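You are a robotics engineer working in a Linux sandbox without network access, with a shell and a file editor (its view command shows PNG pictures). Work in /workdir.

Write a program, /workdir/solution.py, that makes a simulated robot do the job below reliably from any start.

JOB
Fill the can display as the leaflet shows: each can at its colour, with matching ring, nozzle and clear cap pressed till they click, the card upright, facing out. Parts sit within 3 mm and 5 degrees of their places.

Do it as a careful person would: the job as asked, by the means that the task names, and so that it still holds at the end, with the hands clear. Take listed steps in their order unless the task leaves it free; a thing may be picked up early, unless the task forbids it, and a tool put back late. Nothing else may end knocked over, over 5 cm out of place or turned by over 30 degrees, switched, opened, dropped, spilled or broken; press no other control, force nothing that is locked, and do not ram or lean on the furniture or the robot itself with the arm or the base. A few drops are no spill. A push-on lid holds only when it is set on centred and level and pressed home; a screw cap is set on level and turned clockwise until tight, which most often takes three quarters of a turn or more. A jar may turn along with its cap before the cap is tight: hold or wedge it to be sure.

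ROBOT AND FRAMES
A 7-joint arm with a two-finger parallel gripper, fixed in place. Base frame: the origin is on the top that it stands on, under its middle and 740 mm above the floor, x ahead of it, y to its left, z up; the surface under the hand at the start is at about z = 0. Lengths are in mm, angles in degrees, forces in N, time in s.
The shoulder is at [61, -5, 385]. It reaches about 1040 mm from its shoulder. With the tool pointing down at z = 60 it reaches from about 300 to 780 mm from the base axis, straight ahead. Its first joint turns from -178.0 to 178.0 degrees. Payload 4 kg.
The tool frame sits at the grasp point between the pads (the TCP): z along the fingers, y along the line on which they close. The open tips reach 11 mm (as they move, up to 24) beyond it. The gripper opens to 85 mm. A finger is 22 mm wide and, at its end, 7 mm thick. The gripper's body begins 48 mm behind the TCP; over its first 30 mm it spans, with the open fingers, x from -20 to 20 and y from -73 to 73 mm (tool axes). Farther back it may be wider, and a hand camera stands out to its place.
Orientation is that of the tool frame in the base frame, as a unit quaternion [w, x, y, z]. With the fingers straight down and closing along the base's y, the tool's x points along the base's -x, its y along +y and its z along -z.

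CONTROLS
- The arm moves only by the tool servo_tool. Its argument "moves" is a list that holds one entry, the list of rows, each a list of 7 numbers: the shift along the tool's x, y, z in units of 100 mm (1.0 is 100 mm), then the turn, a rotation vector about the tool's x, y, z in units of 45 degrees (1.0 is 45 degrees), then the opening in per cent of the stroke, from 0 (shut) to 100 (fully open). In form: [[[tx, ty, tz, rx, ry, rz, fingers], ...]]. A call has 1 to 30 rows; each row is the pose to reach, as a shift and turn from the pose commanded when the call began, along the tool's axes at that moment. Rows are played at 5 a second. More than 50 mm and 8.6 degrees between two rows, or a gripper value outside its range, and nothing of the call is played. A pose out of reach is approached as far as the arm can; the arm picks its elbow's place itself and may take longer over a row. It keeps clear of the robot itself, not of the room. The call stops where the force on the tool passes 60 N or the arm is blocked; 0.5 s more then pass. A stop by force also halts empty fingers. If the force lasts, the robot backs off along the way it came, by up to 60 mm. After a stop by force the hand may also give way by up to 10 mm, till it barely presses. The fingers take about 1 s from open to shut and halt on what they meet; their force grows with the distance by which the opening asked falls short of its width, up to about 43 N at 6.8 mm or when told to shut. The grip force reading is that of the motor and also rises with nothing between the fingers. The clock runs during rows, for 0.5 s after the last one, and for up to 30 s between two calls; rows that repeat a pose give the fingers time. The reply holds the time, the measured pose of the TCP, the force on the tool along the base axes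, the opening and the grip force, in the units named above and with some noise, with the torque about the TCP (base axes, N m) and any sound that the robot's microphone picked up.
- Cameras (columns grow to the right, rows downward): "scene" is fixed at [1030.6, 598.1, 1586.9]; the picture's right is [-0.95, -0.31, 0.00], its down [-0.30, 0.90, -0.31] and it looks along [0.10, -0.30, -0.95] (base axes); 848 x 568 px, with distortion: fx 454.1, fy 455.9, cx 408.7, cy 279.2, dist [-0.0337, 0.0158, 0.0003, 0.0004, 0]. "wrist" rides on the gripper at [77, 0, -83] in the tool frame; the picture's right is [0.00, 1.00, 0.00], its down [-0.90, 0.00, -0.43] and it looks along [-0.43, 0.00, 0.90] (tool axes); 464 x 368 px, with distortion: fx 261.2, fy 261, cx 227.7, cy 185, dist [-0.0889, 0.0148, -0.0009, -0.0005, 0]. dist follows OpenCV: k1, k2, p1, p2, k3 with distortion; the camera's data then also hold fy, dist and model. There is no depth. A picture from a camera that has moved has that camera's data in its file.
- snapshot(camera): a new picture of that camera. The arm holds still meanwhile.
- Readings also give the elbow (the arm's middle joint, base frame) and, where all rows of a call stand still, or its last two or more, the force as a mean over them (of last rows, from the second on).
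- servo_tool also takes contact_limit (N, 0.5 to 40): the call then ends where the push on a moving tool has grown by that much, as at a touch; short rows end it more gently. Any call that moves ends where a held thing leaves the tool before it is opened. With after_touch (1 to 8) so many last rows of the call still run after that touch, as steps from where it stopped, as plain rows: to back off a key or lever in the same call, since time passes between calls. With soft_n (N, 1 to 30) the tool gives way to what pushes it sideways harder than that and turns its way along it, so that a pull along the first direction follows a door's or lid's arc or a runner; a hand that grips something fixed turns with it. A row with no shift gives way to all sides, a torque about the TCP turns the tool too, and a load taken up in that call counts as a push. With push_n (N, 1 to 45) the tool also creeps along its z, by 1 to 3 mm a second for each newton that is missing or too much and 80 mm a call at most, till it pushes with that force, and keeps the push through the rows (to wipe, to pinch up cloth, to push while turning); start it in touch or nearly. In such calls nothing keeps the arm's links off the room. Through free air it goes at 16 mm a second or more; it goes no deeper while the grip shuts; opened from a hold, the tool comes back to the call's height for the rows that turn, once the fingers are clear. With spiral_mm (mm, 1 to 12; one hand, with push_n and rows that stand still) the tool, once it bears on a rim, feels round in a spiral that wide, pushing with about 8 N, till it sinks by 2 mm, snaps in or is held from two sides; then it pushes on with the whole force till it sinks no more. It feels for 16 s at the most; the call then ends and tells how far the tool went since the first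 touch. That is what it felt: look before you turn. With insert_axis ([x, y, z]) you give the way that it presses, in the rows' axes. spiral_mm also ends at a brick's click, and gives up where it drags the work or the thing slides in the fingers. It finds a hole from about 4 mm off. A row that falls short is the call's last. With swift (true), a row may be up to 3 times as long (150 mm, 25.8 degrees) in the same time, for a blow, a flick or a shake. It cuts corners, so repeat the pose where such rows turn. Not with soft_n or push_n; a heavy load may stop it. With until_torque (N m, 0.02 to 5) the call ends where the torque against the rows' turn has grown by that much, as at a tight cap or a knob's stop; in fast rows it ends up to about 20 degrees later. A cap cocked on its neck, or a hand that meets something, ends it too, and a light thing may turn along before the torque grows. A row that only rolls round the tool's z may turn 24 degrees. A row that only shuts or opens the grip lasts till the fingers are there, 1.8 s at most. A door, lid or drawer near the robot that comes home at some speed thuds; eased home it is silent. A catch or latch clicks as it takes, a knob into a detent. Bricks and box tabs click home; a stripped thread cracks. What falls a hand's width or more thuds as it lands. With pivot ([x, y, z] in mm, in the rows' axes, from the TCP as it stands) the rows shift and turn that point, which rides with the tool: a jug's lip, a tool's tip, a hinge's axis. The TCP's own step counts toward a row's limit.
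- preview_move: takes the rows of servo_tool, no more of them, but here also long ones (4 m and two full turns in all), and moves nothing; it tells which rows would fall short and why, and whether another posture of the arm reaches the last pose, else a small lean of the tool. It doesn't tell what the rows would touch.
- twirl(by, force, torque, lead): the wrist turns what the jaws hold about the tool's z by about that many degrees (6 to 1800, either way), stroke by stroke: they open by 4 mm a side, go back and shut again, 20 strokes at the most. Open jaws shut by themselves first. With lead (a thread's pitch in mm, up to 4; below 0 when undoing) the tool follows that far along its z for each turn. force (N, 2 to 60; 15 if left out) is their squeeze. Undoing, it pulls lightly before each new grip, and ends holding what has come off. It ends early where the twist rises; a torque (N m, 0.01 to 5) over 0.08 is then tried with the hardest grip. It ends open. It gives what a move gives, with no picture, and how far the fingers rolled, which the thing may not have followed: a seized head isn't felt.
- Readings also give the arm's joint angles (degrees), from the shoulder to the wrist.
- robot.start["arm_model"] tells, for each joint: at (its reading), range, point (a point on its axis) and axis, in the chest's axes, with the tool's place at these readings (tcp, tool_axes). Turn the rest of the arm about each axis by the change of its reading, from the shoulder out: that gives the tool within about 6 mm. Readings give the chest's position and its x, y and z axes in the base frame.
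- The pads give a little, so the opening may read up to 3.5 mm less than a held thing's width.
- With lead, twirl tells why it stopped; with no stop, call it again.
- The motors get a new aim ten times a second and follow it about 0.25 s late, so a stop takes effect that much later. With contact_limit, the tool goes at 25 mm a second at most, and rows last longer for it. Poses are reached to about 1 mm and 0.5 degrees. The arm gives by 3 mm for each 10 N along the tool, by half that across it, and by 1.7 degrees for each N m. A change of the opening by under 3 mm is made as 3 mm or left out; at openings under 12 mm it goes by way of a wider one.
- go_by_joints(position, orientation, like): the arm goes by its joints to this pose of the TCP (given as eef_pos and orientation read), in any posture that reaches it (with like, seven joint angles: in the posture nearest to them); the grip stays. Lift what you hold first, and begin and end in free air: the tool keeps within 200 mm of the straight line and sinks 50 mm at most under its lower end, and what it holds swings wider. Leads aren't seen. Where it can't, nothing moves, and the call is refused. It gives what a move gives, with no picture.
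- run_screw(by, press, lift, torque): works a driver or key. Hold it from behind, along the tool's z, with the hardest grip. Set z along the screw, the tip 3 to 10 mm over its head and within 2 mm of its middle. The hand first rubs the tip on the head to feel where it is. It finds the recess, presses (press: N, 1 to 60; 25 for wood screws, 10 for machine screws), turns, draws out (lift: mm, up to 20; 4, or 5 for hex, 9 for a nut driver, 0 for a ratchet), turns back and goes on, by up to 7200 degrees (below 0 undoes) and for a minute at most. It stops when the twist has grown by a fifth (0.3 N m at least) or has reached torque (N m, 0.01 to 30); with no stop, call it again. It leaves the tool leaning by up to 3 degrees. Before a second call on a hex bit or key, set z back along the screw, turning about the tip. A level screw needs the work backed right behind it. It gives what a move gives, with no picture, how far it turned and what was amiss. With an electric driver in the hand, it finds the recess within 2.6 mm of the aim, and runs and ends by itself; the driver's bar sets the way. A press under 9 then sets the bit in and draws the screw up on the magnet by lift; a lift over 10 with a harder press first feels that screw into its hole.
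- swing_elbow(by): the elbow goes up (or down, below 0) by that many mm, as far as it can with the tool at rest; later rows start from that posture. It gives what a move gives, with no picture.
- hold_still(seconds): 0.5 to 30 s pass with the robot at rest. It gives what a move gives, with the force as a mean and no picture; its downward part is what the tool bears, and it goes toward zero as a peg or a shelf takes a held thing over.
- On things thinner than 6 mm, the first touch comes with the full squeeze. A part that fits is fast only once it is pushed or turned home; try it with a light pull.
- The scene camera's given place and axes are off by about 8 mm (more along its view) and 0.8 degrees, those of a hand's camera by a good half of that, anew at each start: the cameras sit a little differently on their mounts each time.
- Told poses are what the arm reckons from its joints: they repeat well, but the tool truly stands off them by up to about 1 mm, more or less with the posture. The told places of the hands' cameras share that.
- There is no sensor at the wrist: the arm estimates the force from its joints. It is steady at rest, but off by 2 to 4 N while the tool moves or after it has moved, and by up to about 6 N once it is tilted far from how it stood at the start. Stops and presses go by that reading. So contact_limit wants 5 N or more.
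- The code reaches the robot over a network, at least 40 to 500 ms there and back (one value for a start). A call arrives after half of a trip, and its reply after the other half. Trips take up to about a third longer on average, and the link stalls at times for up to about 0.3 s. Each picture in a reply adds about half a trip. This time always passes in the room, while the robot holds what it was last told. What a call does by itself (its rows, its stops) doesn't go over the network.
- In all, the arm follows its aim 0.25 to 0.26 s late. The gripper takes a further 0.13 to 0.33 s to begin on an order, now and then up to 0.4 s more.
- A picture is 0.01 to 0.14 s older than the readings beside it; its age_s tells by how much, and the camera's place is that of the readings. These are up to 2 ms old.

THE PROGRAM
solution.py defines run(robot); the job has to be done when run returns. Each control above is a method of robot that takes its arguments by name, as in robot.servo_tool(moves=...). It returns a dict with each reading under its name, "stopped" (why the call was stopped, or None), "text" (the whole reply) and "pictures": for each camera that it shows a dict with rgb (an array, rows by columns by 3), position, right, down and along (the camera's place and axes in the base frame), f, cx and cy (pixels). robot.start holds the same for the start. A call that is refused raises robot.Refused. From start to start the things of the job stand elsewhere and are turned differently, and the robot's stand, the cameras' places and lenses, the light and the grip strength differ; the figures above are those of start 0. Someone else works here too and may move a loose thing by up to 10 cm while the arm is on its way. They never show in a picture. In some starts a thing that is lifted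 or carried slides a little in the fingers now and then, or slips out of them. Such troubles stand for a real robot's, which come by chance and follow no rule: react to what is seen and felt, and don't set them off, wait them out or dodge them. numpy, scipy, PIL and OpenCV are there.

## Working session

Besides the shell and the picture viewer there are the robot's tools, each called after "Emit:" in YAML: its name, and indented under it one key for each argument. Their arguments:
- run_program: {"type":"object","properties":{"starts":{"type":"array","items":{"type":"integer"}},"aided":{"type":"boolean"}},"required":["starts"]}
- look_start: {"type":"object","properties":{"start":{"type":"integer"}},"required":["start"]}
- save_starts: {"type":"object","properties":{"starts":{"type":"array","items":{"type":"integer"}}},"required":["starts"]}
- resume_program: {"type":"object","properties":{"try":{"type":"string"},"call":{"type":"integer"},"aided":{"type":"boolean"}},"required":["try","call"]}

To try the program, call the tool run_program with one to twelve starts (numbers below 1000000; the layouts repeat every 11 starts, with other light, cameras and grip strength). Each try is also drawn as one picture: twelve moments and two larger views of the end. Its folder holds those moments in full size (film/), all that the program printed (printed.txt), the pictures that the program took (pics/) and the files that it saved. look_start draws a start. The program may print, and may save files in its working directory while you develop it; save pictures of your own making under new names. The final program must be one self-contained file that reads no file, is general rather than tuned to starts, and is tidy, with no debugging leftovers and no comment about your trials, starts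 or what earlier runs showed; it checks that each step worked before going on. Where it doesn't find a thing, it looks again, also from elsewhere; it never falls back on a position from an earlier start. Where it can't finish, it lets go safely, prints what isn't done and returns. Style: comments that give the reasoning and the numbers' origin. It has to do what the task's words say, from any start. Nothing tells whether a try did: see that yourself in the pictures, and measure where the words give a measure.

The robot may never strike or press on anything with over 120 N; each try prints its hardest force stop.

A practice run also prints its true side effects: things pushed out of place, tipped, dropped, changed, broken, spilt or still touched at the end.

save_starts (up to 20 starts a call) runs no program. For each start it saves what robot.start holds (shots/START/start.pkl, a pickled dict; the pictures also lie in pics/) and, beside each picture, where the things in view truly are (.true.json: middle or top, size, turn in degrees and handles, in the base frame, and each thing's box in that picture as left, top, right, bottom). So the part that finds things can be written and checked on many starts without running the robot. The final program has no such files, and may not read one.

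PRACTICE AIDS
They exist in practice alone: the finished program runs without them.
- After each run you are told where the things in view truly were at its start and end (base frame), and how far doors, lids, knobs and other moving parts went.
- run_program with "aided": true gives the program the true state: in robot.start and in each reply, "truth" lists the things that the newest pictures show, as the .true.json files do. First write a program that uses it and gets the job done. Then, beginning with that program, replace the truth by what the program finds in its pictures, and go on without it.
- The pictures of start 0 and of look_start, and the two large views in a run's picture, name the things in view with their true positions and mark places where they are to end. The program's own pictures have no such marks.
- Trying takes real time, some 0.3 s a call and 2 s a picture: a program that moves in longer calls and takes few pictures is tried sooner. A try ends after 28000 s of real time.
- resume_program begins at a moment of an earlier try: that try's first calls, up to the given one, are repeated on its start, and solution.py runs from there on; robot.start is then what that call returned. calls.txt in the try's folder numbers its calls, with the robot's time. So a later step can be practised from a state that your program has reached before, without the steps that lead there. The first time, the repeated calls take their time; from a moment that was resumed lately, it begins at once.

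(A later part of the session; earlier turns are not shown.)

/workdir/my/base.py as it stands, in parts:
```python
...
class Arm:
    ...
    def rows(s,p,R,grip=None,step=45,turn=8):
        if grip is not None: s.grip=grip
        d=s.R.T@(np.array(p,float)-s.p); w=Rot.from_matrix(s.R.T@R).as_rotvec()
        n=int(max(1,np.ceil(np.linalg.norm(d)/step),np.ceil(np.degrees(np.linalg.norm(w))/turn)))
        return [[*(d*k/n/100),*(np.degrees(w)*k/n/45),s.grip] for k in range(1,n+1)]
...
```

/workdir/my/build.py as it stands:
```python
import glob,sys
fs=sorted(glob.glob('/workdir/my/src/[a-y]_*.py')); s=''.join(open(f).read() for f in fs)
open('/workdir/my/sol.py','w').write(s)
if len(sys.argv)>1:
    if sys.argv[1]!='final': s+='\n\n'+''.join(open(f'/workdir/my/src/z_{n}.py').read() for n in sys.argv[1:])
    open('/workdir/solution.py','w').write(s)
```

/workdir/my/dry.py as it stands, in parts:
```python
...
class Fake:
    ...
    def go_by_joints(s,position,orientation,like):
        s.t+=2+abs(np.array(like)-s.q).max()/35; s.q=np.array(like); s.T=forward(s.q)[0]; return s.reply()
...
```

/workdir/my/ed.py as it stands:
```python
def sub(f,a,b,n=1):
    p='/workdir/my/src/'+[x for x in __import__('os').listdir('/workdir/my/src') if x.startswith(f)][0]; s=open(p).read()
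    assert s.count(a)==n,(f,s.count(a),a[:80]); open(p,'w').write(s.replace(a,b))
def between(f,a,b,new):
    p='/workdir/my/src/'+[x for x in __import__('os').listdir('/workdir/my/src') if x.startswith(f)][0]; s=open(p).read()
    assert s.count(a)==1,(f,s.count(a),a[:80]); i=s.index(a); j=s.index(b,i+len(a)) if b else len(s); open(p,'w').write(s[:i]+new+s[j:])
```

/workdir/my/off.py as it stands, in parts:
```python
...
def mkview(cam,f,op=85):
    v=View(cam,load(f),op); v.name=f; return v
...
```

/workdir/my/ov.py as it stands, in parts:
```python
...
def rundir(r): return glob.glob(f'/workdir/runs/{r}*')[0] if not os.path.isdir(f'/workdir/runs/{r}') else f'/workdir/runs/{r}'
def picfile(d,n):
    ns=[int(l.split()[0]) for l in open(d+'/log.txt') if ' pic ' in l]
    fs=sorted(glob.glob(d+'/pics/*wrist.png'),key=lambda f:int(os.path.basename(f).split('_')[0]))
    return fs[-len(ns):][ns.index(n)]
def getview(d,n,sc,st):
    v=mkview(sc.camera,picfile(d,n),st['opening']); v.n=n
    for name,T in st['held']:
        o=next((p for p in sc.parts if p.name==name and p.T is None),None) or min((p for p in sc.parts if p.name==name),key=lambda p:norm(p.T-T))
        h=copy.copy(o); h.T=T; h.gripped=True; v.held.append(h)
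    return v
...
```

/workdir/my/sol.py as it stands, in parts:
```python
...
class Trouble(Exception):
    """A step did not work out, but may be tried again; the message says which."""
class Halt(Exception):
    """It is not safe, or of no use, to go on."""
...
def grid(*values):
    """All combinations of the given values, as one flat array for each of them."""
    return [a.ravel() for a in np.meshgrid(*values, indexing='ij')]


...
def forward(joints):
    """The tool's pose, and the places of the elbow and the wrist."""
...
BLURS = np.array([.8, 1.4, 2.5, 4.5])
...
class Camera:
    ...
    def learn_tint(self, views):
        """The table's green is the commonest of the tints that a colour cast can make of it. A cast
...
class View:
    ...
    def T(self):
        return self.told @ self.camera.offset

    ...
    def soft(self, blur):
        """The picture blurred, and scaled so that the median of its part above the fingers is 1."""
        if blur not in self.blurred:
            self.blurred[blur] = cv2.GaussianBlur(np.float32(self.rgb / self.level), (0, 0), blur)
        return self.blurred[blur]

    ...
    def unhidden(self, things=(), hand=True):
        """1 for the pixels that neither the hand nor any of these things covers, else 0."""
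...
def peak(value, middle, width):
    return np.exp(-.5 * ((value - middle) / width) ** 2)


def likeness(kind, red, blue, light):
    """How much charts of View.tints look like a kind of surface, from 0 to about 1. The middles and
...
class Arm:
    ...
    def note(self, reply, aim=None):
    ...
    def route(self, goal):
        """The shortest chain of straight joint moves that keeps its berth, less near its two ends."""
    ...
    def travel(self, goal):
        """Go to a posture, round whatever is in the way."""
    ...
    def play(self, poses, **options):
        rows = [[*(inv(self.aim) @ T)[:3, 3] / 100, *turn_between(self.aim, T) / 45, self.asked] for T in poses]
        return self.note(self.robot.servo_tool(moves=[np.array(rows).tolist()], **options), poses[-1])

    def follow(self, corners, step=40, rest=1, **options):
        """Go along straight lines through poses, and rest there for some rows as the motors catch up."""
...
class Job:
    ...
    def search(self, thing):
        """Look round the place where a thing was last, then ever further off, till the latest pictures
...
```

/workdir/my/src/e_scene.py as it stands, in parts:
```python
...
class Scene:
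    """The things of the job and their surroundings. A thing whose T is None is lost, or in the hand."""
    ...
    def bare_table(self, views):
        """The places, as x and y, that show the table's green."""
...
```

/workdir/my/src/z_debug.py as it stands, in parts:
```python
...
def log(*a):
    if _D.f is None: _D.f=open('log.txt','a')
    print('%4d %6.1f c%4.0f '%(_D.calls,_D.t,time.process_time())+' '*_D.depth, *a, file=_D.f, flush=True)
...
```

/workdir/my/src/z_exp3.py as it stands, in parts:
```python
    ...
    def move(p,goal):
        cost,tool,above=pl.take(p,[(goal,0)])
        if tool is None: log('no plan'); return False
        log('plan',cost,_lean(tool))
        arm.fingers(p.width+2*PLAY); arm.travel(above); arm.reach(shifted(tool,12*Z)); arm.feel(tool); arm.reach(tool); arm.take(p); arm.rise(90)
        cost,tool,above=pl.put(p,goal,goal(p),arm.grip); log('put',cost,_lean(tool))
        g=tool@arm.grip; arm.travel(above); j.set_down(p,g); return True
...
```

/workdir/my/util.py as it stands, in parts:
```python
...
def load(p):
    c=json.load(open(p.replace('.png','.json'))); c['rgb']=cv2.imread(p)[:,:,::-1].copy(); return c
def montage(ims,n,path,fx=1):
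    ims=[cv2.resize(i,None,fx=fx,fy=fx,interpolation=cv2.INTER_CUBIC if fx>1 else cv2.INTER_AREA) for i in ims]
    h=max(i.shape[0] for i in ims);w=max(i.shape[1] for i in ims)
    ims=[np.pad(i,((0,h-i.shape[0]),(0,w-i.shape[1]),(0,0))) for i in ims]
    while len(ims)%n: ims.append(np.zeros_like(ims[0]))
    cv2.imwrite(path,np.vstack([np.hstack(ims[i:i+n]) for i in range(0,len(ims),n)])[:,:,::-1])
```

View /workdir/runs/037_start61/film.png

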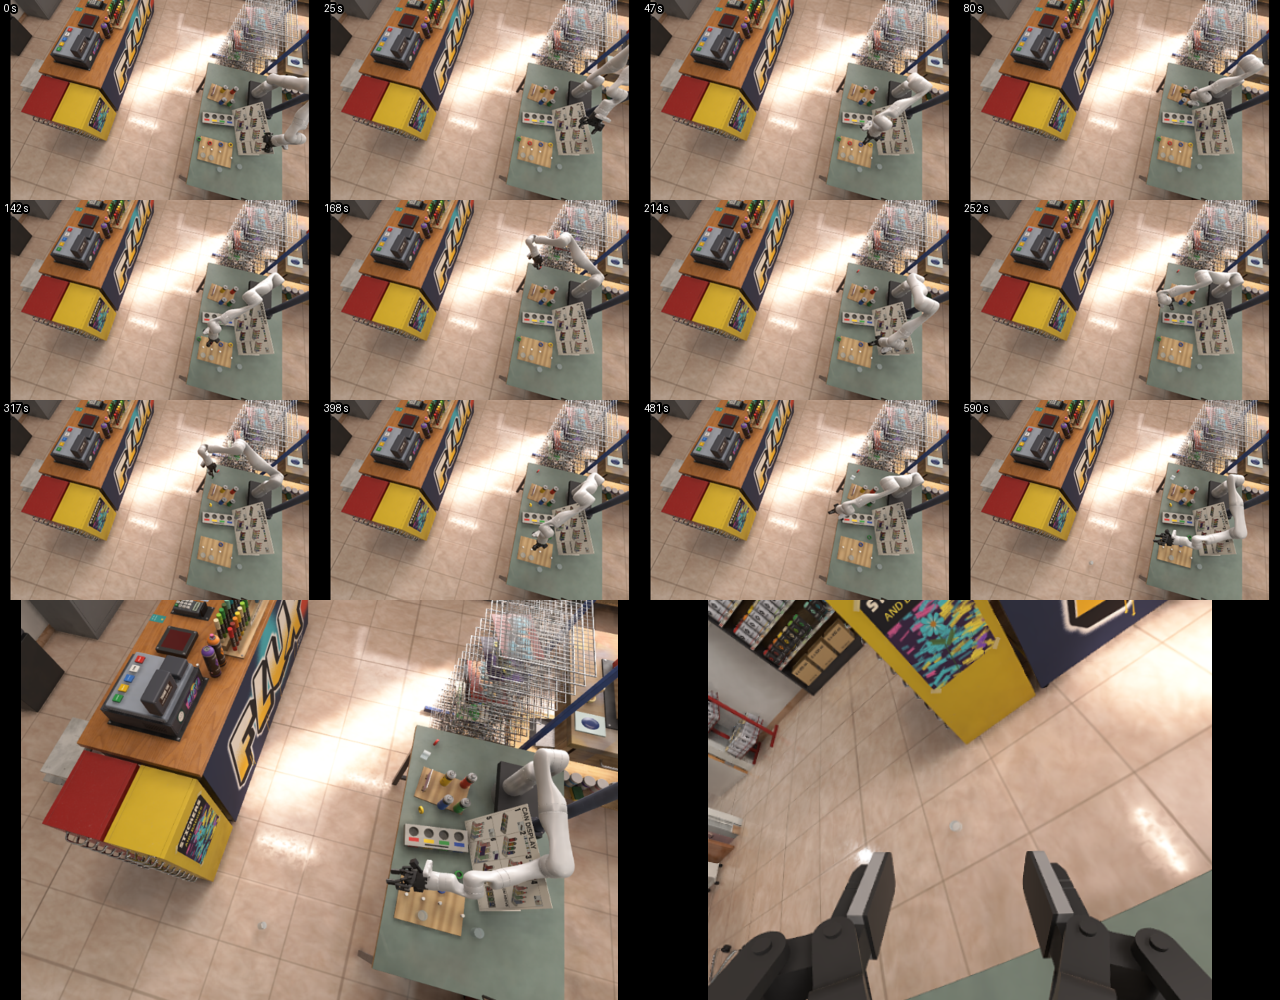

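View /workdir/runs/037_start57/film.png

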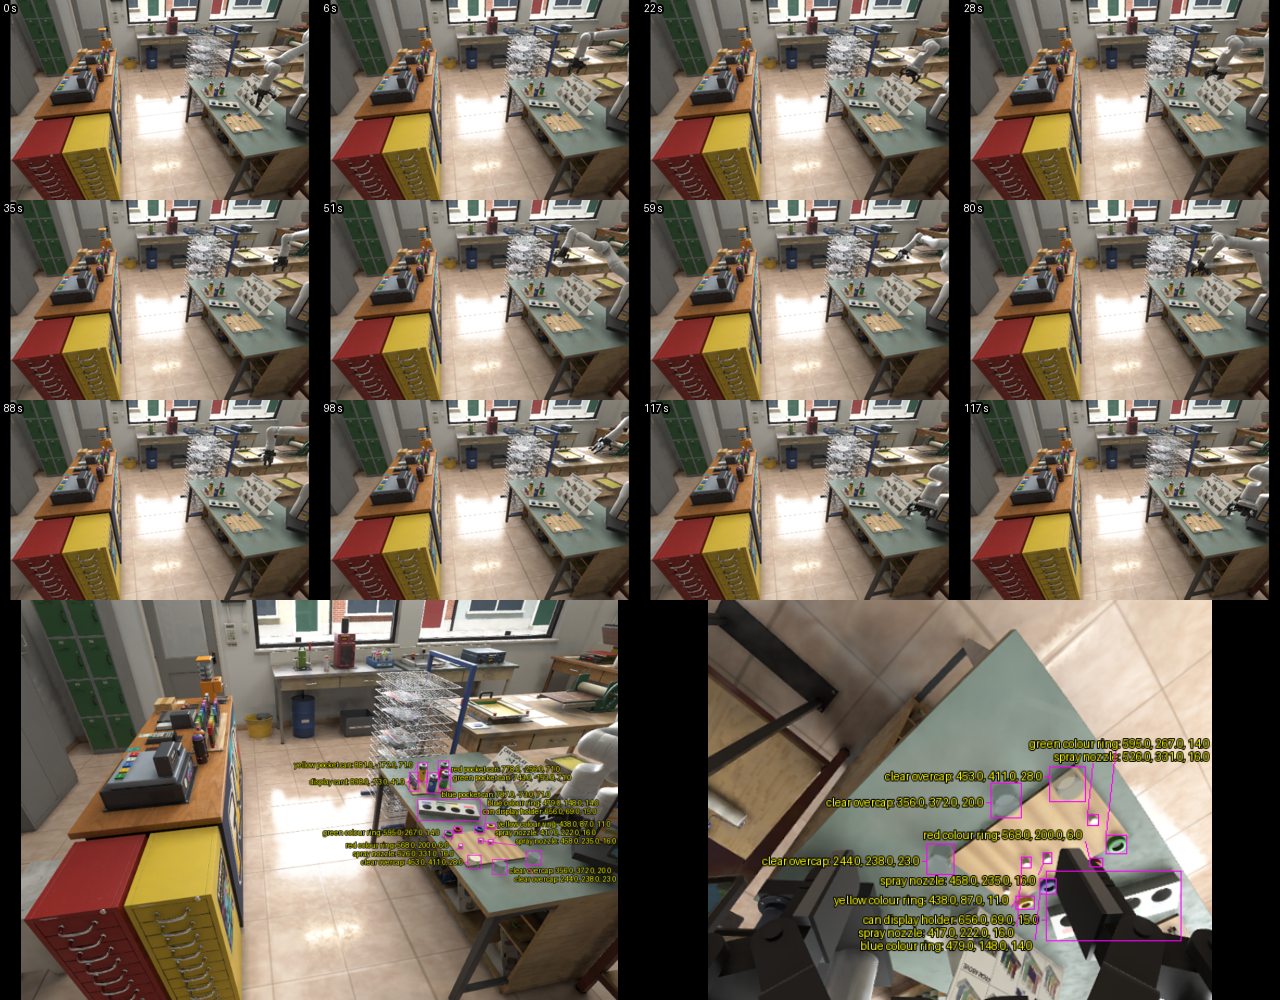

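```bash
cd /workdir/my; W=150 ./lg.sh 037_start57 0 31 all; grep -c REFUSED ../runs/0[2-9]*/log.txt | grep -v ":0"; grep -h -A1 REFUSED ../runs/03[6-9]*/log.txt | cut -c1-150 | head -30; cat src/c_armmodel.py
```

```text
0 > survey
1 . servo 2 [381.4 283.7 261.1] F [0. -0.2 0.] op 85.3 g 0.1 q 
1 > sweep
2 . servo 7 [381. 283.1 400.2] F [1.4 -0.7 -1.1] op 85.3 g 0.0 q 
3 . go_by [490.6 -1.8 399.] F [1.5 0.4 0.7] op 85.3 g 0.0 q [-10 18 -13 87 4 76 135] 
4 . go_by [505.3 23.5 406.7] F [1.7 -1. -0.4] op 85.3 g 0.1 q [0 -3 -2 124 -2 18 2] 
6 . go_by [388.8 17.6 423.3] F [4.9 -0.3 0.4] op 85.3 g 0.2 q [0 -4 -3 109 0 65 0] 
7 leaflet [53.7 53.1 26.5 30.6 19.5 50.4] [576.1 113.2]
8 . go_by [381.5 116. 406.2] F [-0.6 -0.9 -1.] op 85.3 g 0.0 q [32 3 -2 106 17 69 37] 
9 . go_by [352.8 242.5 412.5] F [1.7 -0.7 -0.8] op 85.3 g 0.0 q [63 10 -2 104 34 73 73] 
11 . go_by [478.7 281.8 459.8] F [0.5 0.5 0.6] op 85.3 g 0.1 q [45 30 -1 60 20 95 75] 
13 . go_by [501.5 -78.7 407.5] F [2.3 0.7 0.7] op 85.3 g 0.0 q [-4 24 0 77 10 85 41] 
14 . go_by [291.7 -302.2 360.9] F [3.3 0.1 1.7] op 85.3 g 0.1 q [-51 18 2 94 0 75 8] 
16 . go_by [423.8 -385.3 377.2] F [1. -1.2 0.6] op 85.3 g 0.0 q [-44 36 0 61 3 88 31] 
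17 . go_by [542.9 -410.1 360.8] F [1.1 0.9 -0.9] op 85.3 g 0.0 q [-38 55 -1 27 7 102 54] 
18 leaflet [32.3 46.7 21.7 23.6 23.2 16.8] [726.8 51.7]
19 . go_by [660.2 -197.7 412.3] F [2.1 -0.9 -1.] op 85.3 g 0.1 q [-33 57 -3 21 -30 109 -82] 
21 . go_by [644.6 -30.4 495.1] F [1.1 -2.2 0.5] op 85.3 g 0.1 q [-5 38 3 36 -8 101 -129] 
23 . go_by [531.4 -530.6 355.2] F [1.1 2.2 1.3] op 85.3 g 0.0 q [-61 54 0 39 -32 80 -100] 
25 . go_by [492.6 -488. 475.3] F [0.3 -0.9 -1.] op 85.3 g 0.0 q [-62 43 1 40 -32 90 -104] 
26 . go_by [242. -609.4 325.9] F [3.7 0.1 0.2] op 85.3 g 0.0 q [-82 42 0 62 -20 69 -106] 
27 leaflet [21.4 20.5 11.6 10.4 1.3 -0.] [725.9 138.8]
28 . go_by [626.1 -231.8 374.5] F [0.7 -1.5 -0.5] op 85.3 g 0.1 q [-23 40 -1 53 0 82 -4] 
29 . go_by [588.4 276.6 460.5] F [1.6 -2. -1.9] op 85.3 g 0.1 q [37 39 -2 44 21 94 99] 
31 . go_by [625.3 196.4 494.9] F [0.6 -0.3 -0.6] op 85.3 g 0.0 q [21 41 -2 30 7 104 129] 
../runs/020_start35/log.txt:1
../runs/020_start38/log.txt:3
../runs/020_start41/log.txt:4
../runs/020_start43/log.txt:1
../runs/036_start45/log.txt:1
../runs/036_start47/log.txt:5
../runs/036_start48/log.txt:1
../runs/036_start51/log.txt:8
../runs/036_start53/log.txt:1
../runs/037_start56/log.txt:2
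../runs/037_start58/log.txt:5
../runs/037_start59/log.txt:1
../runs/037_start61/log.txt:3
../runs/037_start62/log.txt:5
../runs/037_start63/log.txt:4
  72  262.4 c  65   REFUSED go_by_joints it found no way there; nothing moved
  73  267.4 c  65   . servo 17  [705.3 323.3 148.5] F [ 0.9  1.4 -0.2] op 44.3 g 34.3 q   
--
 744 1575.7 c 166     REFUSED go_by_joints it found no way there; nothing moved
 745 1580.6 c 166     . servo 16  [155.6 345.4 216.1] F [1.3 0.7 0.3] op 85.1 g 0.0 q   
--
 756 1606.7 c 171     REFUSED go_by_joints it found no way there; nothing moved
 757 1612.3 c 171     . servo 11  [ 30.3 398.9 235.1] F [ 2.5  0.1 -0.7] op 85.1 g 0.1 q   
--
 766 1629.2 c 172     REFUSED go_by_joints it found no way there; nothing moved
 767 1633.0 c 172     . servo 7  [-27.  336.9 376.8] F [ 0.3 -1.2 -0.3] op 85.1 g 0.1 q   
--
 769 1633.0 c 173    REFUSED go_by_joints it found no way there; nothing moved
 770 1636.4 c 173    . servo 11  [-69.9 246.9 271.1] F [ 0.4 -0.3  0.9] op 85.1 g 0.1 q   
 771 1636.4 c 173    REFUSED go_by_joints it found no way there; nothing moved
 772 1639.1 c 173    . servo 8  [-69.7 246.6 271.4] F [ 0.5 -1.6  0.8] op 85.1 g 0.0 q   
--
 563 1205.5 c  89   REFUSED go_by_joints it found no way there; nothing moved
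 564 1211.3 c  89   . servo 21  [589.6 185.9 316.9] F [-0.2 -0.3 -0.8] op 4.0 g 34.7 q   
--
  28   50.6 c   4   REFUSED go_by_joints it found no way there; nothing moved
  29   54.7 c   4   . servo 11  [-44.2 557.6 553. ] F [ 1.6  0.1 -1. ] op 85.1 g 0.2 q   
--
 107  250.1 c  68   REFUSED go_by_joints it found no way there; nothing moved
 108  252.9 c  68   . servo 11  [574.1 212.4 228.2] F [-0.2 -2.1 -1.7] op 44.4 g 40.3 q   
 109  252.9 c  68   REFUSED go_by_joints it found no way there; nothing moved
 110  259.3 c  68   . servo 12  [325.1 250.8 281.3] F [-0.7  0.  -1.6] op 44.4 g 40.0 q   
 111  259.3 c  68   REFUSED go_by_joints it found no way there; nothing moved
 112  266.6 c  68   . servo 20  [342.8 415.8 154.1] F [-1.3 -0.3 -3.3] op 44.4 g 40.1 q   
--


# ------------------------------------------------------------------------- the arm as a model
# Links and ranges are those of robot.start['arm_model'], set out for the arm standing straight up.

SHOULDER = np.array([60, 0, 384.8])
UPPER_ARM, FOREARM, WRIST_TO_TCP = 420.8, 314.4, 309.5
JOINT_AXES = (Z, Y, -Z, Y, -Z, Y, -Z)
# The first two joints keep the arm in front, since the robot's mast stands behind the shoulder.
JOINT_LOW = np.array([-97, -8, -170, 8, -168, -112, -168])
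JOINT_HIGH = np.array([97, 122, 170, 141, 168, 112, 168])
CAMERA = pose([77, 0, -83.7], about(-Y, 25.5) @ about(Z, 90))
# The plate that carries the arm, the foot under it and the arm's first link, as the wrist camera shows them.
ROBOT = [Thing('plate', pose([15, 47, 68]), (214, 340, 37)), Thing('foot', pose(), (224, 224, 68)),
         Thing('column', pose([60, 0, 0]), (96, 96, 440))]


def forward(joints):
    """The tool's pose, and the places of the elbow and the wrist."""
    axes, chain = np.eye(3), []
    for i, axis in enumerate(JOINT_AXES):
        axes = axes @ about(axis, joints[..., i])
        chain.append(axes[..., 2])
    elbow = SHOULDER + UPPER_ARM * chain[1]
    wrist = elbow + FOREARM * chain[3]
    return pose(wrist + WRIST_TO_TCP * chain[5], axes @ about(Z, 180)), elbow, wrist


def postures(T):
    """The two sets of joint angles (the wrist bent either way) that reach a pose with the elbow
    straight up, or NaN. They stand along the last axis but one."""
    x, y, z = np.moveaxis(T[..., :3, 3] - WRIST_TO_TCP * T[..., :3, 2] - SHOULDER, -1, 0)
    cosine = (x * x + y * y + z * z - UPPER_ARM ** 2 - FOREARM ** 2) / (2 * UPPER_ARM * FOREARM)
    bend = np.arccos(np.clip(cosine, -1, 1))
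    pitch = np.arctan2(np.hypot(x, y), z) - np.arctan2(np.sin(bend), UPPER_ARM / FOREARM + np.cos(bend))
    swing, pitch, bend = np.degrees([np.arctan2(y, x), pitch, bend])
    rest = about(-Y, pitch + bend) @ about(-Z, swing) @ T[..., :3, :3] @ about(Z, 180)
    twist = -np.degrees(np.arctan2(rest[..., 1, 2], rest[..., 0, 2]))
    roll = -np.degrees(np.arctan2(rest[..., 2, 1], -rest[..., 2, 0]))
    one = np.stack([swing, pitch, 0 * x, bend, twist, angle_from_up(rest[..., 2]), roll], -1)
    both = np.stack([one, one * [1, 1, 1, 1, 1, -1, 1] + [0, 0, 0, 0, 180, 0, 180]], -2)
    both = (both + 180) % 360 - 180
    both[((both < JOINT_LOW) | (both > JOINT_HIGH)).any(-1)] = np.nan
    return both


def strain(joints):
    """A cost for postures near a joint's end or a singularity, where straight moves and the force
    estimate go wrong. About 1 is worth avoiding; unreachable is infinite."""
    to_end = np.minimum(joints - JOINT_LOW, JOINT_HIGH - joints)
    cost = (np.maximum(1 - to_end / [20, 12, 20, 16, 40, 15, 40], 0) ** 2).sum(-1) * 2
    cost += np.maximum(1 - abs(joints[..., 5]) / 20, 0) + abs(joints[..., [4, 6]]).sum(-1) / 600
    return np.nan_to_num(cost, nan=np.inf, posinf=np.inf)


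def easiest(T):
    """The least strained posture for each pose, and its strain."""
    both = postures(T)
    cost = strain(both)
    return np.take_along_axis(both, cost.argmin(-1)[..., None, None], -2)[..., 0, :], cost.min(-1)


def knuckle(opening):
    """The y and z of a finger's inner joint: it rides on a 57.5 mm link from (13.2, -77.5) and lies
    7.5 mm outside the pad. The fingertip is 44.5 mm further along z."""
    y = opening / 2 + 7.5
    return y, (57.5 ** 2 - (y - 13.2) ** 2) ** .5 - 77.5


def fingertip(opening):
    return knuckle(opening)[1] + 44.5


def hand_balls(opening, pads=True):
    """The hand as balls (x, y, z, radius) in the tool frame."""
    y, z = knuckle(opening)
    swing = np.arctan2(z + 77.5, y - 13.2) - np.radians(55)
    elbow = np.array([30.6, -83.5]) + 31.7 * np.array([np.cos(swing), np.sin(swing)])
    joint = np.array([y + 18, z - 6.5])
    finger = [(x, *p, 8) for p in np.linspace(joint, elbow, 5) for x in (-5.5, 5.5)]
    finger += [(x, *p, 6) for p in np.linspace([y, z], [13.2, -77.5], 3)[:2] for x in (-13.5, 0, 13.5)]
    finger += [(x, y + 8, z + 2, 8) for x in (-5.5, 5.5)]
    if pads:
        finger += [(x, y - 7.5 + r, z + dz, r) for r, dz in ((3.5, 41), (4, 33), (5.5, 24), (6.5, 14))
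                   for x in (r - 11, 0, 11 - r)]
    finger = np.array(finger)
    body = [(0, -22, -72, 22), (0, 22, -72, 22), (0, 0, -72, 24), (0, -48, -85, 16), (0, 48, -85, 16),
            (0, 0, -100, 40), (0, 0, -130, 42), (0, 0, -165, 47), (0, 0, -210, 47), (0, 0, -260, 50),
            (-38, 0, -102, 26), (82, 0, -101, 22), (58, 0, -115, 20),        # plug and camera
            (56, -26, -153, 28), (56, 26, -153, 28)]                         # the arm's own camera bar
    return np.vstack([finger, finger * [1, -1, 1, 1], body])
```

```bash
cd /workdir/my; cat > t68.py <<'E'
from ov import *
d=rundir(sys.argv[1]); S=pickle.load(open(d+'/states.pkl','rb')); ns=sorted(S)[:int(sys.argv[2])]
sc=Scene(); vs=[]; ims=[]
for n in ns:
    v=getview(d,n,sc,S[n]); vs.append(v)
    try:
        pts=sc.bare_table(vs); h=cv2.convexHull(pts)
        print(n,(sc.camera.table_tint*100).round(),len(pts),pts.min(0),pts.max(0), S[n]['table'] and (S[n]['table'][0][:2,3],S[n]['table'][1]))
    except Trouble as e: print(n,e)
    rgb=(v.soft(BLURS[0])*v.level+8)/255
    l=likeness('table',np.log(rgb[...,0]/rgb[...,1])-sc.camera.table_tint[0],np.log(rgb[...,2]/rgb[...,1])-sc.camera.table_tint[1],rgb.mean(-1))
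    ims+=[cv2.resize(v.rgb,(348,276)),cv2.resize(np.uint8(np.dstack([l]*3)*255),(348,276))]
montage(ims,4,'/workdir/my/a.png')
E
python t68.py 037_start57 8
```

```text
5 [-20.  -1.] 8062 [ 310. -538.] [1084.  482.] None
7 [-11.  -1.] 5940 [-176. -484.] [724. 158.] None
10 [-11.  -1.] 10827 [-176. -880.] [1084.  218.] (array([ 257.5, -160.3]), (np.float64(868.7150328443489), np.float64(596.3062188485977), np.float64(0.0)))
12 [-11.  -1.] 13998 [-176. -880.] [1084.  320.] (array([ 257.5, -160.3]), (np.float64(868.7150328443489), np.float64(596.3062188485977), np.float64(0.0)))
15 [-11.  -1.] 11470 [-158. -880.] [1084.  320.] (array([ 257.5, -160.3]), (np.float64(868.7150328443489), np.float64(596.3062188485977), np.float64(0.0)))
18 [-11.  -1.] 8139 [-158. -880.] [1084.  320.] (array([ 257.5, -160.3]), (np.float64(868.7150328443489), np.float64(596.3062188485977), np.float64(0.0)))
20 [-11.  -1.] 8539 [-158. -880.] [1084.  602.] (array([ 634.6, -382.4]), (np.float64(1226.2709904159483), np.float64(838.4097846163238), np.float64(0.0)))
22 [-11.  -1.] 8680 [-158. -880.] [1084.  602.] (array([ 634.6, -382.4]), (np.float64(1226.2709904159483), np.float64(838.4097846163238), np.float64(0.0)))
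```

View /workdir/my/a.png

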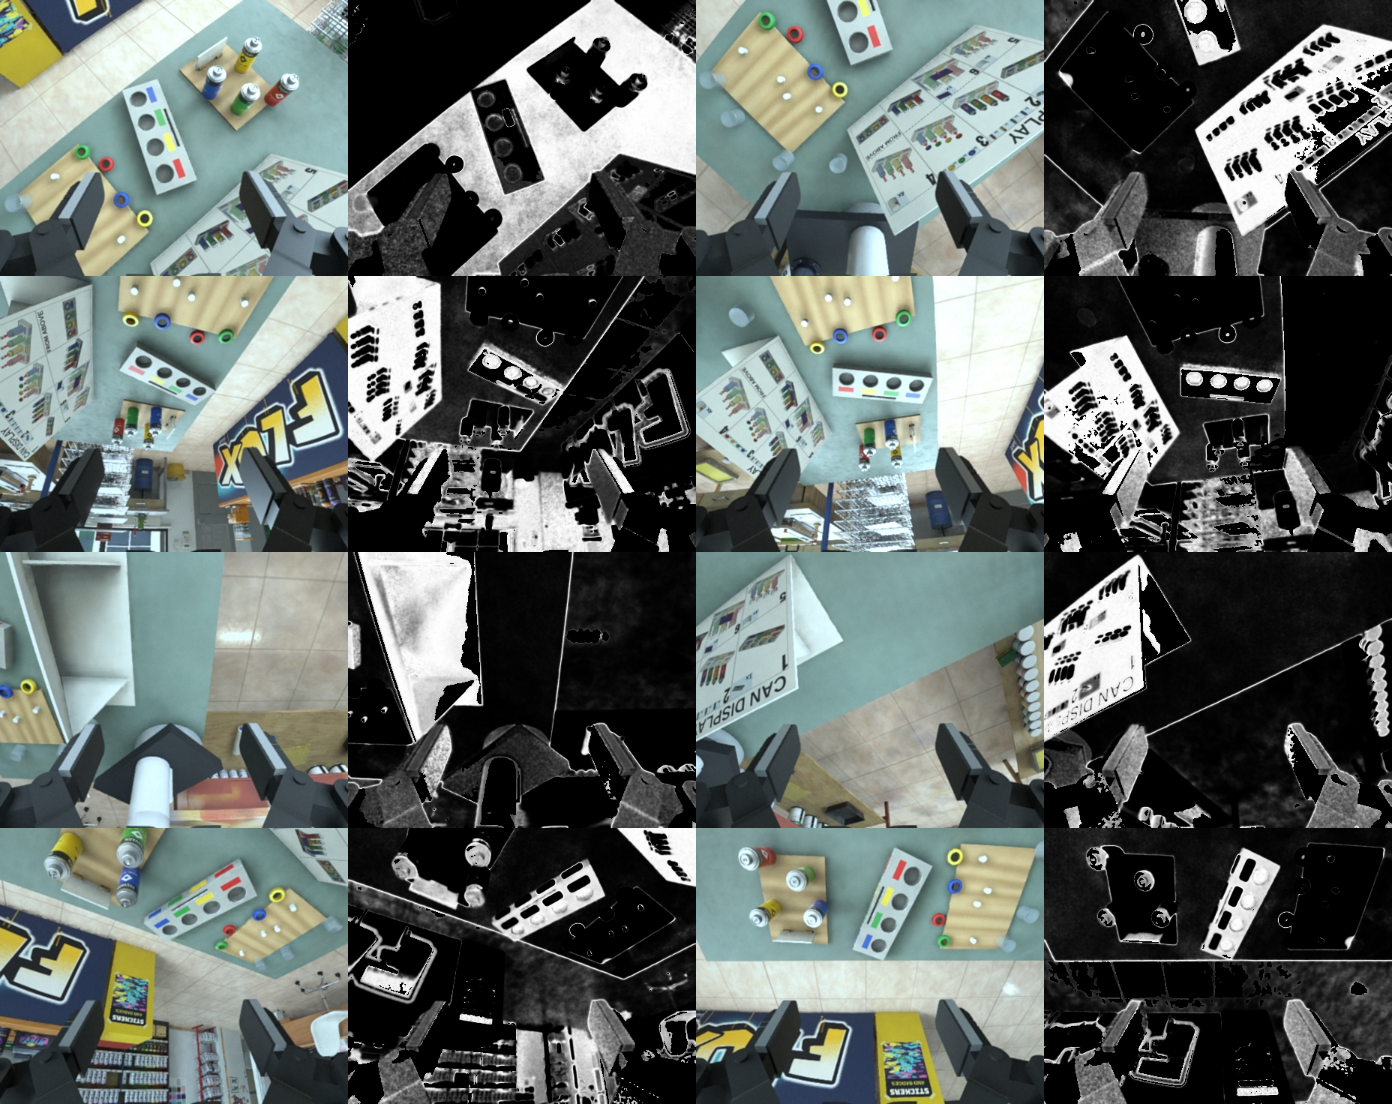

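```bash
cd /workdir/my; cat > t69.py <<'E'
from ov import *
seen=set(); rows=[]
for d in sorted(glob.glob('/workdir/runs/0[1-9]*'))[::-1]:
    s=d.split('start')[1]
    if s in seen or not os.path.exists(d+'/states.pkl') or not os.path.exists(d+'/log.txt'): continue
    L=open(d+'/log.txt').read()
    if '> sweep' not in L: continue
    S=pickle.load(open(d+'/states.pkl','rb')); 
    if len(S)<8: continue
    seen.add(s); ns=sorted(S)[:2]; last=S[max(S)]
    sc=Scene(); vs=[getview(d,n,sc,S[n]) for n in ns]
    tint=last['tint'] if s!='57' else np.array([-.2,-.01])
    rows.append((d,tint,[v.name for v in vs]))
    hand=[]
    for v in vs:
        m=cv2.erode(1-v.unhidden(),np.ones((21,21))); m[:200]=0; m[:,:12]=0;m[:,-12:]=0; m[-6:]=0
        rgb=v.soft(BLURS[2])[m>0]*v.level
        hand.append(rgb)
    rgb=np.vstack(hand); mean=np.median(rgb,0); t=np.median(np.log((rgb[:,::2]+8)/(rgb[:,1:2]+8)),0)
    print(s,'table',(tint*100).round(),'sum %.0f diff %.0f'%(tint.sum()*100,(tint[0]-tint[1])*100),'hand',mean.round(),(t*100).round(),'t-h',((tint-t)*100).round(), last['table'] and np.round(last['table'][1][:2]))
pickle.dump(rows,open('tints.pkl','wb'))
E
python t69.py
```

```text
63 table [ -6. -13.] sum -18 diff 7 hand [57. 55. 52.] [ 3. -3.] t-h [-9. -9.] [1247.  817.]
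62 table [ -7. -13.] sum -20 diff 6 hand [34. 30. 26.] [  7. -11.] t-h [-14.  -2.] [1261.  783.]
61 table [ -4. -11.] sum -15 diff 7 hand [35. 30. 27.] [12. -9.] t-h [-16.  -1.] [1265.  783.]
59 table [ -3. -14.] sum -17 diff 10 hand [71. 66. 60.] [ 7. -7.] t-h [-10.  -7.] [1279.  808.]
58 table [  1. -16.] sum -15 diff 17 hand [80. 72. 65.] [ 11. -10.] t-h [-11.  -6.] [1276.  812.]
57 table [-20.  -1.] sum -21 diff -19 hand [57. 66. 70.] [-14.   6.] t-h [-6. -7.] [1439.  776.]
56 table [ -8. -11.] sum -20 diff 3 hand [76. 74. 71.] [ 2. -4.] t-h [-10.  -7.] [1267.  801.]
55 table [ -7. -13.] sum -20 diff 6 hand [49. 47. 43.] [ 4. -9.] t-h [-11.  -4.] [1263.  809.]
54 table [ -6. -10.] sum -16 diff 4 hand [27. 25. 24.] [ 6. -6.] t-h [-12.  -4.] [1257.  804.]
53 table [-8. -9.] sum -18 diff 1 hand [82. 77. 72.] [ 5. -7.] t-h [-14.  -3.] [1255.  732.]
52 table [ -6. -11.] sum -17 diff 5 hand [59. 57. 54.] [ 4. -4.] t-h [-10.  -7.] [1259.  809.]
51 table [  2. -18.] sum -16 diff 20 hand [35. 27. 21.] [ 19. -18.] t-h [-17.  -0.] [1312.  859.]
50 table [ -5. -16.] sum -21 diff 11 hand [35. 31. 26.] [  9. -13.] t-h [-14.  -2.] [1267.  789.]
49 table [ -7. -10.] sum -18 diff 3 hand [69. 64. 59.] [ 6. -8.] t-h [-14.  -3.] [1257.  802.]
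48 table [ -4. -12.] sum -16 diff 8 hand [61. 56. 53.] [ 7. -5.] t-h [-10.  -6.] [1266.  805.]
47 table [ -3. -14.] sum -17 diff 10 hand [59. 54. 50.] [ 7. -7.] t-h [-10.  -7.] [1269.  801.]
46 table [-11.  -5.] sum -16 diff -6 hand [54. 55. 57.] [-2.  3.] t-h [-10.  -7.] [1248.  807.]
45 table [ -8. -10.] sum -18 diff 3 hand [66. 64. 61.] [ 3. -3.] t-h [-10.  -7.] [1283.  805.]
44 table [ -8. -10.] sum -18 diff 3 hand [60. 58. 57.] [ 2. -4.] t-h [-10.  -6.] [1261.  802.]
43 table [ -3. -12.] sum -15 diff 9 hand [37. 33. 29.] [10. -8.] t-h [-13.  -4.] [1251.  802.]
42 table [-10.  -8.] sum -18 diff -3 hand [51. 51. 51.] [-1. -1.] t-h [-9. -7.] [1281.  810.]
41 table [-8. -8.] sum -16 diff -1 hand [70. 69. 68.] [ 1. -1.] t-h [-9. -7.] [1278.  815.]
40 table [ -6. -12.] sum -18 diff 6 hand [27. 25. 22.] [ 6. -7.] t-h [-12.  -5.] [1278.  789.]
39 table [-9. -8.] sum -17 diff -2 hand [43. 41. 39.] [ 4. -4.] t-h [-13.  -4.] [1269.  784.]
38 table [ -6. -13.] sum -20 diff 7 hand [52. 49. 45.] [ 4. -7.] t-h [-10.  -6.] [1264.  808.]
37 table [ -5. -11.] sum -16 diff 6 hand [68. 64. 60.] [ 5. -6.] t-h [-10.  -6.] [1248.  798.]
36 table [ -1. -13.] sum -14 diff 12 hand [48. 43. 40.] [10. -5.] t-h [-11.  -8.] [1248.  802.]
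35 table [ -6. -15.] sum -20 diff 9 hand [114. 108.  98.] [ 4. -8.] t-h [-10.  -7.] [1287.  790.]
34 table [ -3. -17.] sum -21 diff 14 hand [51. 47. 40.] [  6. -13.] t-h [-10.  -5.] [1266.  803.]
33 table [ -4. -13.] sum -17 diff 9 hand [44. 39. 35.] [ 9. -8.] t-h [-13.  -5.] [1271.  805.]
26 table [-13.  -7.] sum -20 diff -6 hand [50. 52. 53.] [-4.  0.] t-h [-9. -7.] [1266.  810.]
32 table [ -5. -12.] sum -16 diff 7 hand [29. 25. 23.] [ 8. -8.] t-h [-13.  -4.] [1209.  796.]
31 table [-11.  -5.] sum -16 diff -6 hand [72. 74. 76.] [-3.  2.] t-h [-8. -7.] [1257.  772.]
30 table [ -5. -10.] sum -15 diff 4 hand [58. 56. 54.] [ 3. -3.] t-h [-8. -7.] [1239.  798.]
29 table [ -3. -12.] sum -15 diff 9 hand [39. 34. 31.] [10. -9.] t-h [-13.  -3.] [1257.  784.]
28 table [ -2. -12.] sum -14 diff 10 hand [70. 63. 58.] [10. -9.] t-h [-13.  -3.] [1263.  781.]
27 table [ -2. -16.] sum -18 diff 14 hand [66. 60. 52.] [  9. -12.] t-h [-11.  -5.] [1248.  749.]
25 table [ -4. -15.] sum -20 diff 11 hand [83. 80. 73.] [ 4. -8.] t-h [-8. -7.] [1257.  799.]
24 table [ -2. -20.] sum -22 diff 18 hand [90. 81. 69.] [  9. -14.] t-h [-11.  -5.] [1247.  759.]
23 table [ -8. -14.] sum -21 diff 6 hand [58. 56. 51.] [ 2. -9.] t-h [-10.  -5.] [1272.  790.]
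16 table [ -6. -13.] sum -19 diff 7 hand [54. 51. 48.] [ 4. -6.] t-h [-9. -7.] [1247.  754.]
20 table [ -2. -13.] sum -15 diff 11 hand [75. 67. 61.] [10. -8.] t-h [-12.  -5.] [1261.  759.]
18 table [ -2. -13.] sum -15 diff 11 hand [37. 32. 28.] [ 10. -11.] t-h [-12.  -2.] [1254.  783.]
12 table [-6. -7.] sum -13 diff 0 hand [46. 45. 45.] [2. 1.] t-h [-9. -7.] [1253.  784.]
7 table [-5. -9.] sum -14 diff 4 hand [40. 37. 34.] [ 8. -6.] t-h [-13.  -3.] [1274.  785.]
5 table [ -3. -11.] sum -14 diff 7 hand [69. 66. 63.] [ 5. -3.] t-h [-8. -7.] [1250.  741.]
1 table [ -7. -12.] sum -19 diff 5 hand [65. 65. 60.] [ 2. -6.] t-h [-8. -6.] [1248.  785.]
0 table [ -5. -12.] sum -16 diff 7 hand [64. 62. 59.] [ 4. -6.] t-h [-9. -5.] [1269.  815.]
```

```bash
cd /workdir/my; sed -n 262,270p ../runs/037_start61/calls.txt | cut -c1-300; for r in 036_start51 037_start58 037_start62 037_start63; do grep -B1 -A2 REFUSED ../runs/$r/log.txt | sed -E 's/ +/ /g; s/F \[[^]]*\]//' | cut -c1-120 | grep -v "pic\|^--"; echo; done | head -90
```

```text
262 582.2 s servo_tool
263 585.3 s servo_tool
264 588.7 s servo_tool
265 590.1 s servo_tool
 28 50.6 c 4 REFUSED go_by_joints it found no way there; nothing moved
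 29 54.7 c 4 . servo 11 [-44.2 557.6 553. ]  op 85.1 g 0.2 q 
 106 250.1 c 68 . go_by [571. 10.1 193.5]  op 44.4 g 40.2 q [-10 34 0 114 -57 24 -1] 
 107 250.1 c 68 REFUSED go_by_joints it found no way there; nothing moved
 108 252.9 c 68 . servo 11 [574.1 212.4 228.2]  op 44.4 g 40.3 q 
 109 252.9 c 68 REFUSED go_by_joints it found no way there; nothing moved
 110 259.3 c 68 . servo 12 [325.1 250.8 281.3]  op 44.4 g 40.0 q 
 111 259.3 c 68 REFUSED go_by_joints it found no way there; nothing moved
 112 266.6 c 68 . servo 20 [342.8 415.8 154.1]  op 44.4 g 40.1 q 
 112 266.6 c 68 !! TROUBLE the arm did not get through (None)
 114 272.6 c 68 . go_by [370.5 -75.8 932.5]  op 44.4 g 40.1 q [ 35 5 -1 85 118 117 -175] 
 115 272.6 c 68 REFUSED go_by_joints it found no way there; nothing moved
 116 277.8 c 68 . servo 23 [487.5 288.8 436.6]  op 44.4 g 40.7 q 
 117 277.8 c 68 REFUSED go_by_joints it found no way there; nothing moved
 118 281.5 c 68 . servo 14 [362.5 593.5 407.2]  op 44.4 g 40.4 q 
 119 281.5 c 68 REFUSED go_by_joints it found no way there; nothing moved
 120 288.1 c 68 . servo 19 [325.4 251.2 281.4]  op 44.4 g 40.1 q 
 121 290.2 c 68 . go_by [325.7 251. 160.6]  op 44.4 g 40.5 q [ 79 48 -1 118 -122 -58 14] 
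 567 990.5 c 91 bring True [400.7 456.7 142.2] lean30 head-79 q [ 63. 64. 0. 40. 18. 100. 37.]
 568 990.5 c 91 REFUSED go_by_joints it found no way there; nothing moved
 569 997.1 c 91 . servo 30 [400.6 456.2 271. ]  op 46.4 g 40.6 q 
 570 998.4 c 91 . go_by [400.8 456.5 221.3]  op 46.4 g 40.4 q [ 63 64 -1 40 19 100 37] 

 112 246.7 c 52 put 1.076467864020554 lean40 head-102
 113 246.7 c 52 REFUSED go_by_joints it found no way there; nothing moved
 114 250.6 c 52 . servo 16 [185.7 582.3 398.3]  op 38.8 g 27.4 q 
 115 253.9 c 52 . go_by [186.8 582.6 97.6]  op 38.8 g 28.0 q [ 77 52 0 116 0 -28 0] 
 153 330.2 c 53 . go_by [444. 438.2 418.5]  op 38.8 g 27.4 q [ 30 16 -4 118 73 -29 -52] 
 154 330.2 c 53 REFUSED go_by_joints it found no way there; nothing moved
 155 335.3 c 53 . servo 22 [ 690.6 -178.4 237.2]  op 38.8 g 27.0 q 
 156 339.0 c 53 . go_by [ 358.9 -371.9 101.2]  op 38.8 g 27.4 q [-51 65 1 63 -1 82 1] 
 217 468.4 c 55 . go_by [399.7 505.1 860. ]  op 46.0 g 27.1 q [ 33 5 -3 84 76 -45 -9] 
 218 468.4 c 55 REFUSED go_by_joints it found no way there; nothing moved
 219 475.2 c 55 . servo 30 [ 847. -194.9 449.3]  op 46.0 g 26.9 q 
 220 479.7 c 55 . go_by [ 359.7 -373. 111. ]  op 46.0 g 26.9 q [-51 74 0 46 0 100 0] 
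 260 550.5 c 57 . go_by [694.8 -43. 336.8]  op 45.6 g 27.3 q [-5 27 0 96 -8 21 -4] 
 261 550.5 c 57 REFUSED go_by_joints it found no way there; nothing moved
 262 556.3 c 57 . servo 26 [ 433.7 -490.9 961.2]  op 45.6 g 27.6 q 
 263 560.0 c 57 . go_by [ 402. -448.6 112.7]  op 45.6 g 27.6 q [-52 49 1 122 0 -31 0] 
 300 640.7 c 58 . go_by [316.9 543.2 877.7]  op 46.0 g 27.6 q [ 42 5 -1 85 71 -47 2] 
 301 640.7 c 58 REFUSED go_by_joints it found no way there; nothing moved
 302 647.3 c 58 . servo 30 [869.8 -44.8 459.6]  op 46.0 g 27.7 q 
 303 652.7 c 58 . go_by [ 582.5 -293.7 110.2]  op 46.0 g 27.0 q [-48 68 -1 60 -39 72 -51] 

 65 173.0 c 45 put 1.805398670602247 lean50 head-117
 66 173.0 c 45 REFUSED go_by_joints it found no way there; nothing moved
 67 176.1 c 45 . servo 11 [482.2 439. 137.9]  op 38.6 g 30.7 q 
 68 181.3 c 45 . go_by [ 458.6 -184.1 293.1]  op 38.6 g 30.6 q [ 3 41 0 92 42 81 40] 
 107 248.9 c 46 . go_by [229. 536.8 321.9]  op 37.4 g 30.8 q [ 51 26 -2 115 94 -36 -56] 
 108 248.9 c 46 REFUSED go_by_joints it found no way there; nothing moved
 109 254.5 c 46 . servo 23 [723.8 111.5 185. ]  op 37.4 g 31.4 q 
 110 254.5 c 46 REFUSED go_by_joints it found no way there; nothing moved
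 111 260.8 c 46 . servo 28 [ 487.5 -125.6 97.7]  op 37.4 g 30.7 q 
 111 260.8 c 46 > set_down yellow ring
 313 708.2 c 53 . go_by [739.6 439.6 146.5]  op 46.4 g 30.8 q [ 26 62 -4 73 -91 12 -11] 
 314 708.2 c 53 REFUSED go_by_joints it found no way there; nothing moved
 315 714.1 c 53 . servo 26 [ 397.4 -229.3 162.8]  op 46.4 g 30.8 q 
 316 714.1 c 53 REFUSED go_by_joints it found no way there; nothing moved
 317 718.2 c 53 . servo 17 [ 398. -229.4 113.3]  op 46.4 g 31.2 q 
 317 718.2 c 53 > set_down cap

 222 501.4 c 51 . go_by [335. 338.8 506.9]  op 46.1 g 27.5 q [47 5 -3 85 -1 74 -3] 
 223 501.4 c 51 REFUSED go_by_joints it found no way there; nothing moved
 224 505.2 c 51 . servo 16 [625.3 501.7 503.9]  op 46.1 g 27.0 q 
 225 505.2 c 51 REFUSED go_by_joints it found no way there; nothing moved
 226 510.0 c 51 . servo 20 [508.2 58.5 229.6]  op 46.1 g 27.3 q 
 227 511.5 c 51 . go_by [508.3 58.2 109.1]  op 46.1 g 26.7 q [ 34 62 0 90 -133 -67 26] 
 253 553.1 c 53 . go_by [474.9 279.5 533.8]  op 45.6 g 28.0 q [34 5 -2 85 5 62 2] 
 254 553.1 c 53 REFUSED go_by_joints it found no way there; nothing moved
 255 557.1 c 53 . servo 13 [807.3 306.4 467.6]  op 45.6 g 27.6 q 
 256 557.1 c 53 REFUSED go_by_joints it found no way there; nothing moved
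 257 562.4 c 53 . servo 16 [516.6 248.4 114.7]  op 45.6 g 27.5 q 
 257 562.4 c 53 > set_down cap
```

```bash
cd /workdir/my; cat > t70.py <<'E'
from off import *
import re
def feat(a,b):
    P=forward(np.linspace(a,b,40))[0][:,:3,3]; u=P[-1]-P[0]; t=((P-P[0])@u/(u@u+1e-9)).clip(0,1)
    return norm(P-P[0]-t[:,None]*u,axis=1).max(), norm(P-np.linspace(P[0],P[-1],40),axis=1).max(), min(P[0,2],P[-1,2])-P[:,2].min(), P[:,2].max()-max(P[0,2],P[-1,2])
A=np.array
for a,b,k in [([30,16,-4,118,73,-29,-52],[-51,65,1,63,-1,82,1],2),([-5,27,0,96,-8,21,-4],[-52,5,0,85,0,-31,0],1),([33,5,-3,84,76,-45,-9],[-51,74,0,46,0,100,0],2),([42,5,-1,85,71,-47,2],[-48,68,-1,60,-39,72,-51],2)]:
    a,b=A(a,float),A(b,float); m=a+(b-a)/k; print(forward(m)[0][:3,3],np.round(feat(a,m)))
F=[]
for d in sorted(glob.glob('/workdir/runs/03[6-9]*')):
    if not os.path.exists(d+'/log.txt'): continue
    q=None
    for l in open(d+'/log.txt'):
        m=re.search(r'go_by .* q \[(.*?)\]',l)
        if m:
            n=A(m.group(1).split(),float)
            if q is not None: F.append([*feat(q,n),*abs(n-q)])
            q=n
        elif ' . ' in l or 'REFUSED' in l: q=None
F=A(F); print(len(F)); print(np.quantile(F,[.5,.9,.99,.999,1],axis=0).round())
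E
python t70.py
```

```text
[ 685.  -182.6  231.2] [137. 139.   0.   0.]
[ 439.5 -485.7  963.4] [150. 150.   0.   0.]
[ 849.9 -198.8  451.7] [208. 208.   0.   0.]
[871.  -50.4 461.3] [188. 188.   0.   0.]
1972
[[ 11.  14.   0.   0.  11.  10.   1.  16.  10.  14.  28.]
 [ 52.  56.   4.   0.  39.  27.   3.  42.  41.  43.  85.]
 [112. 115.  16.   4.  60.  43.  12.  56.  82.  66. 231.]
 [161. 163.  35.  15.  65.  49.  53.  59. 106.  78. 246.]
 [195. 196.  38.  36.  69.  49.  67.  60. 126.  87. 261.]]
```

```bash
cd /workdir/my; cat > e32.py <<'E'
from ed import *
between('f_','    def travel(self, goal):','    def play(self','''    def travel(self, goal):
        """Go to a posture, round whatever is in the way."""
        chain = self.route(goal)
        for a, b in zip(chain, chain[1:]):
            self.swing(a, b)

    def swing(self, start, end):
        """Make a straight joint move. go_by_joints refuses one whose arc is too wide or too deep, or takes
        a way of its own, so such a move is halved. The servo, which picks the elbow's place itself, stands
        in for short moves only."""
        poses = forward(np.linspace(start, end, 9))[0]
        places, (*xyz, w) = poses[:, :3, 3], Rotation.from_matrix(poses[-1, :3, :3]).as_quat().tolist()
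        arc = places - np.linspace(places[0], places[-1], 9)
        halve = norm(arc, axis=1).max() > 100 or places[:, 2].min() < places[[0, -1], 2].min() - 30
        try:
            stopped = halve or self.note(self.robot.go_by_joints(
                position=places[-1].tolist(), orientation=[w, *xyz], like=end.tolist()), poses[-1])
        except self.robot.Refused:
            halve = abs(end - start).max() > 20
            stopped = halve or self.follow(poses[1:])
        if halve:
            self.swing(start, (start + end) / 2)
            self.swing((start + end) / 2, end)
        elif norm(self.force) > 20 or 'force' in str(stopped) or 'blocked' in str(stopped):
            raise Halt('the arm ran into something')
        elif stopped or norm(self.T[:3, 3] - places[-1]) > 25:
            raise Trouble('the arm did not get through')

''')
between('d_','    def learn_tint(self, views):','class View','''    def learn_tint(self, views):
        """The table's green is the commonest tint near a known offset from that of the grey fingers, which
        share the picture's colour cast. The light on them trades red for blue, but hardly changes the sum."""
        rgb = np.array([view.soft(BLURS[2]) * view.level + 8 for view in views])
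        tints, light = np.log(rgb[..., ::2] / rgb[..., 1:2]), (rgb.mean(-1) > 50) & (rgb.max(-1) < 240)
        free = views[0].unhidden()
        grey = np.median(tints[:, cv2.dilate(free, np.ones((21, 21))) == 0], (0, 1))
        counts, edges, _ = np.histogram2d(*(tints[light & (free > 0)] - grey).T, np.linspace(-.4, .4, 161))
        red, blue = grid(*[(edges[1:] + edges[:-1]) / 2] * 2)
        likely = peak(red + blue, -.165, .035) * peak(red - blue, -.05, .12)
        best = (cv2.GaussianBlur(counts, (0, 0), 3).ravel() * likely).argmax()
        self.table_tint = grey + [red[best], blue[best]]


''')
E
python e32.py; cat > t71.py <<'E'
from ov import *
for d,tint,fs in pickle.load(open('tints.pkl','rb')):
    sc=Scene(); allf=sorted(glob.glob(d+'/pics/*wrist.png'),key=lambda f:int(os.path.basename(f).split('_')[0])); i=allf.index(fs[0])
    vs=[mkview(sc.camera,f) for f in allf[i:i+7]]; out=[]
    for k in (1,2,3,7):
        sc.camera.learn_tint(vs[:k]); out.append(((sc.camera.table_tint-tint)*100).round())
    if abs(np.array(out)).max()>1: print(d[-11:],*out)
E
python t71.py
```

```text
037_start57 [-2. -1.] [-2. -1.] [-2. -1.] [-3. -1.]
036_start51 [ 2. -0.] [ 2. -0.] [ 1. -0.] [1. 0.]
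036_start49 [0. 1.] [0. 0.] [0. 0.] [ 2. -3.]
020_start40 [-1.  2.] [-1.  1.] [-0.  1.] [-0. -0.]
020_start39 [ 2. -1.] [ 2. -1.] [ 2. -0.] [ 1. -0.]
018_start18 [-2.  1.] [-2.  0.] [-1. -0.] [-1. -0.]
```

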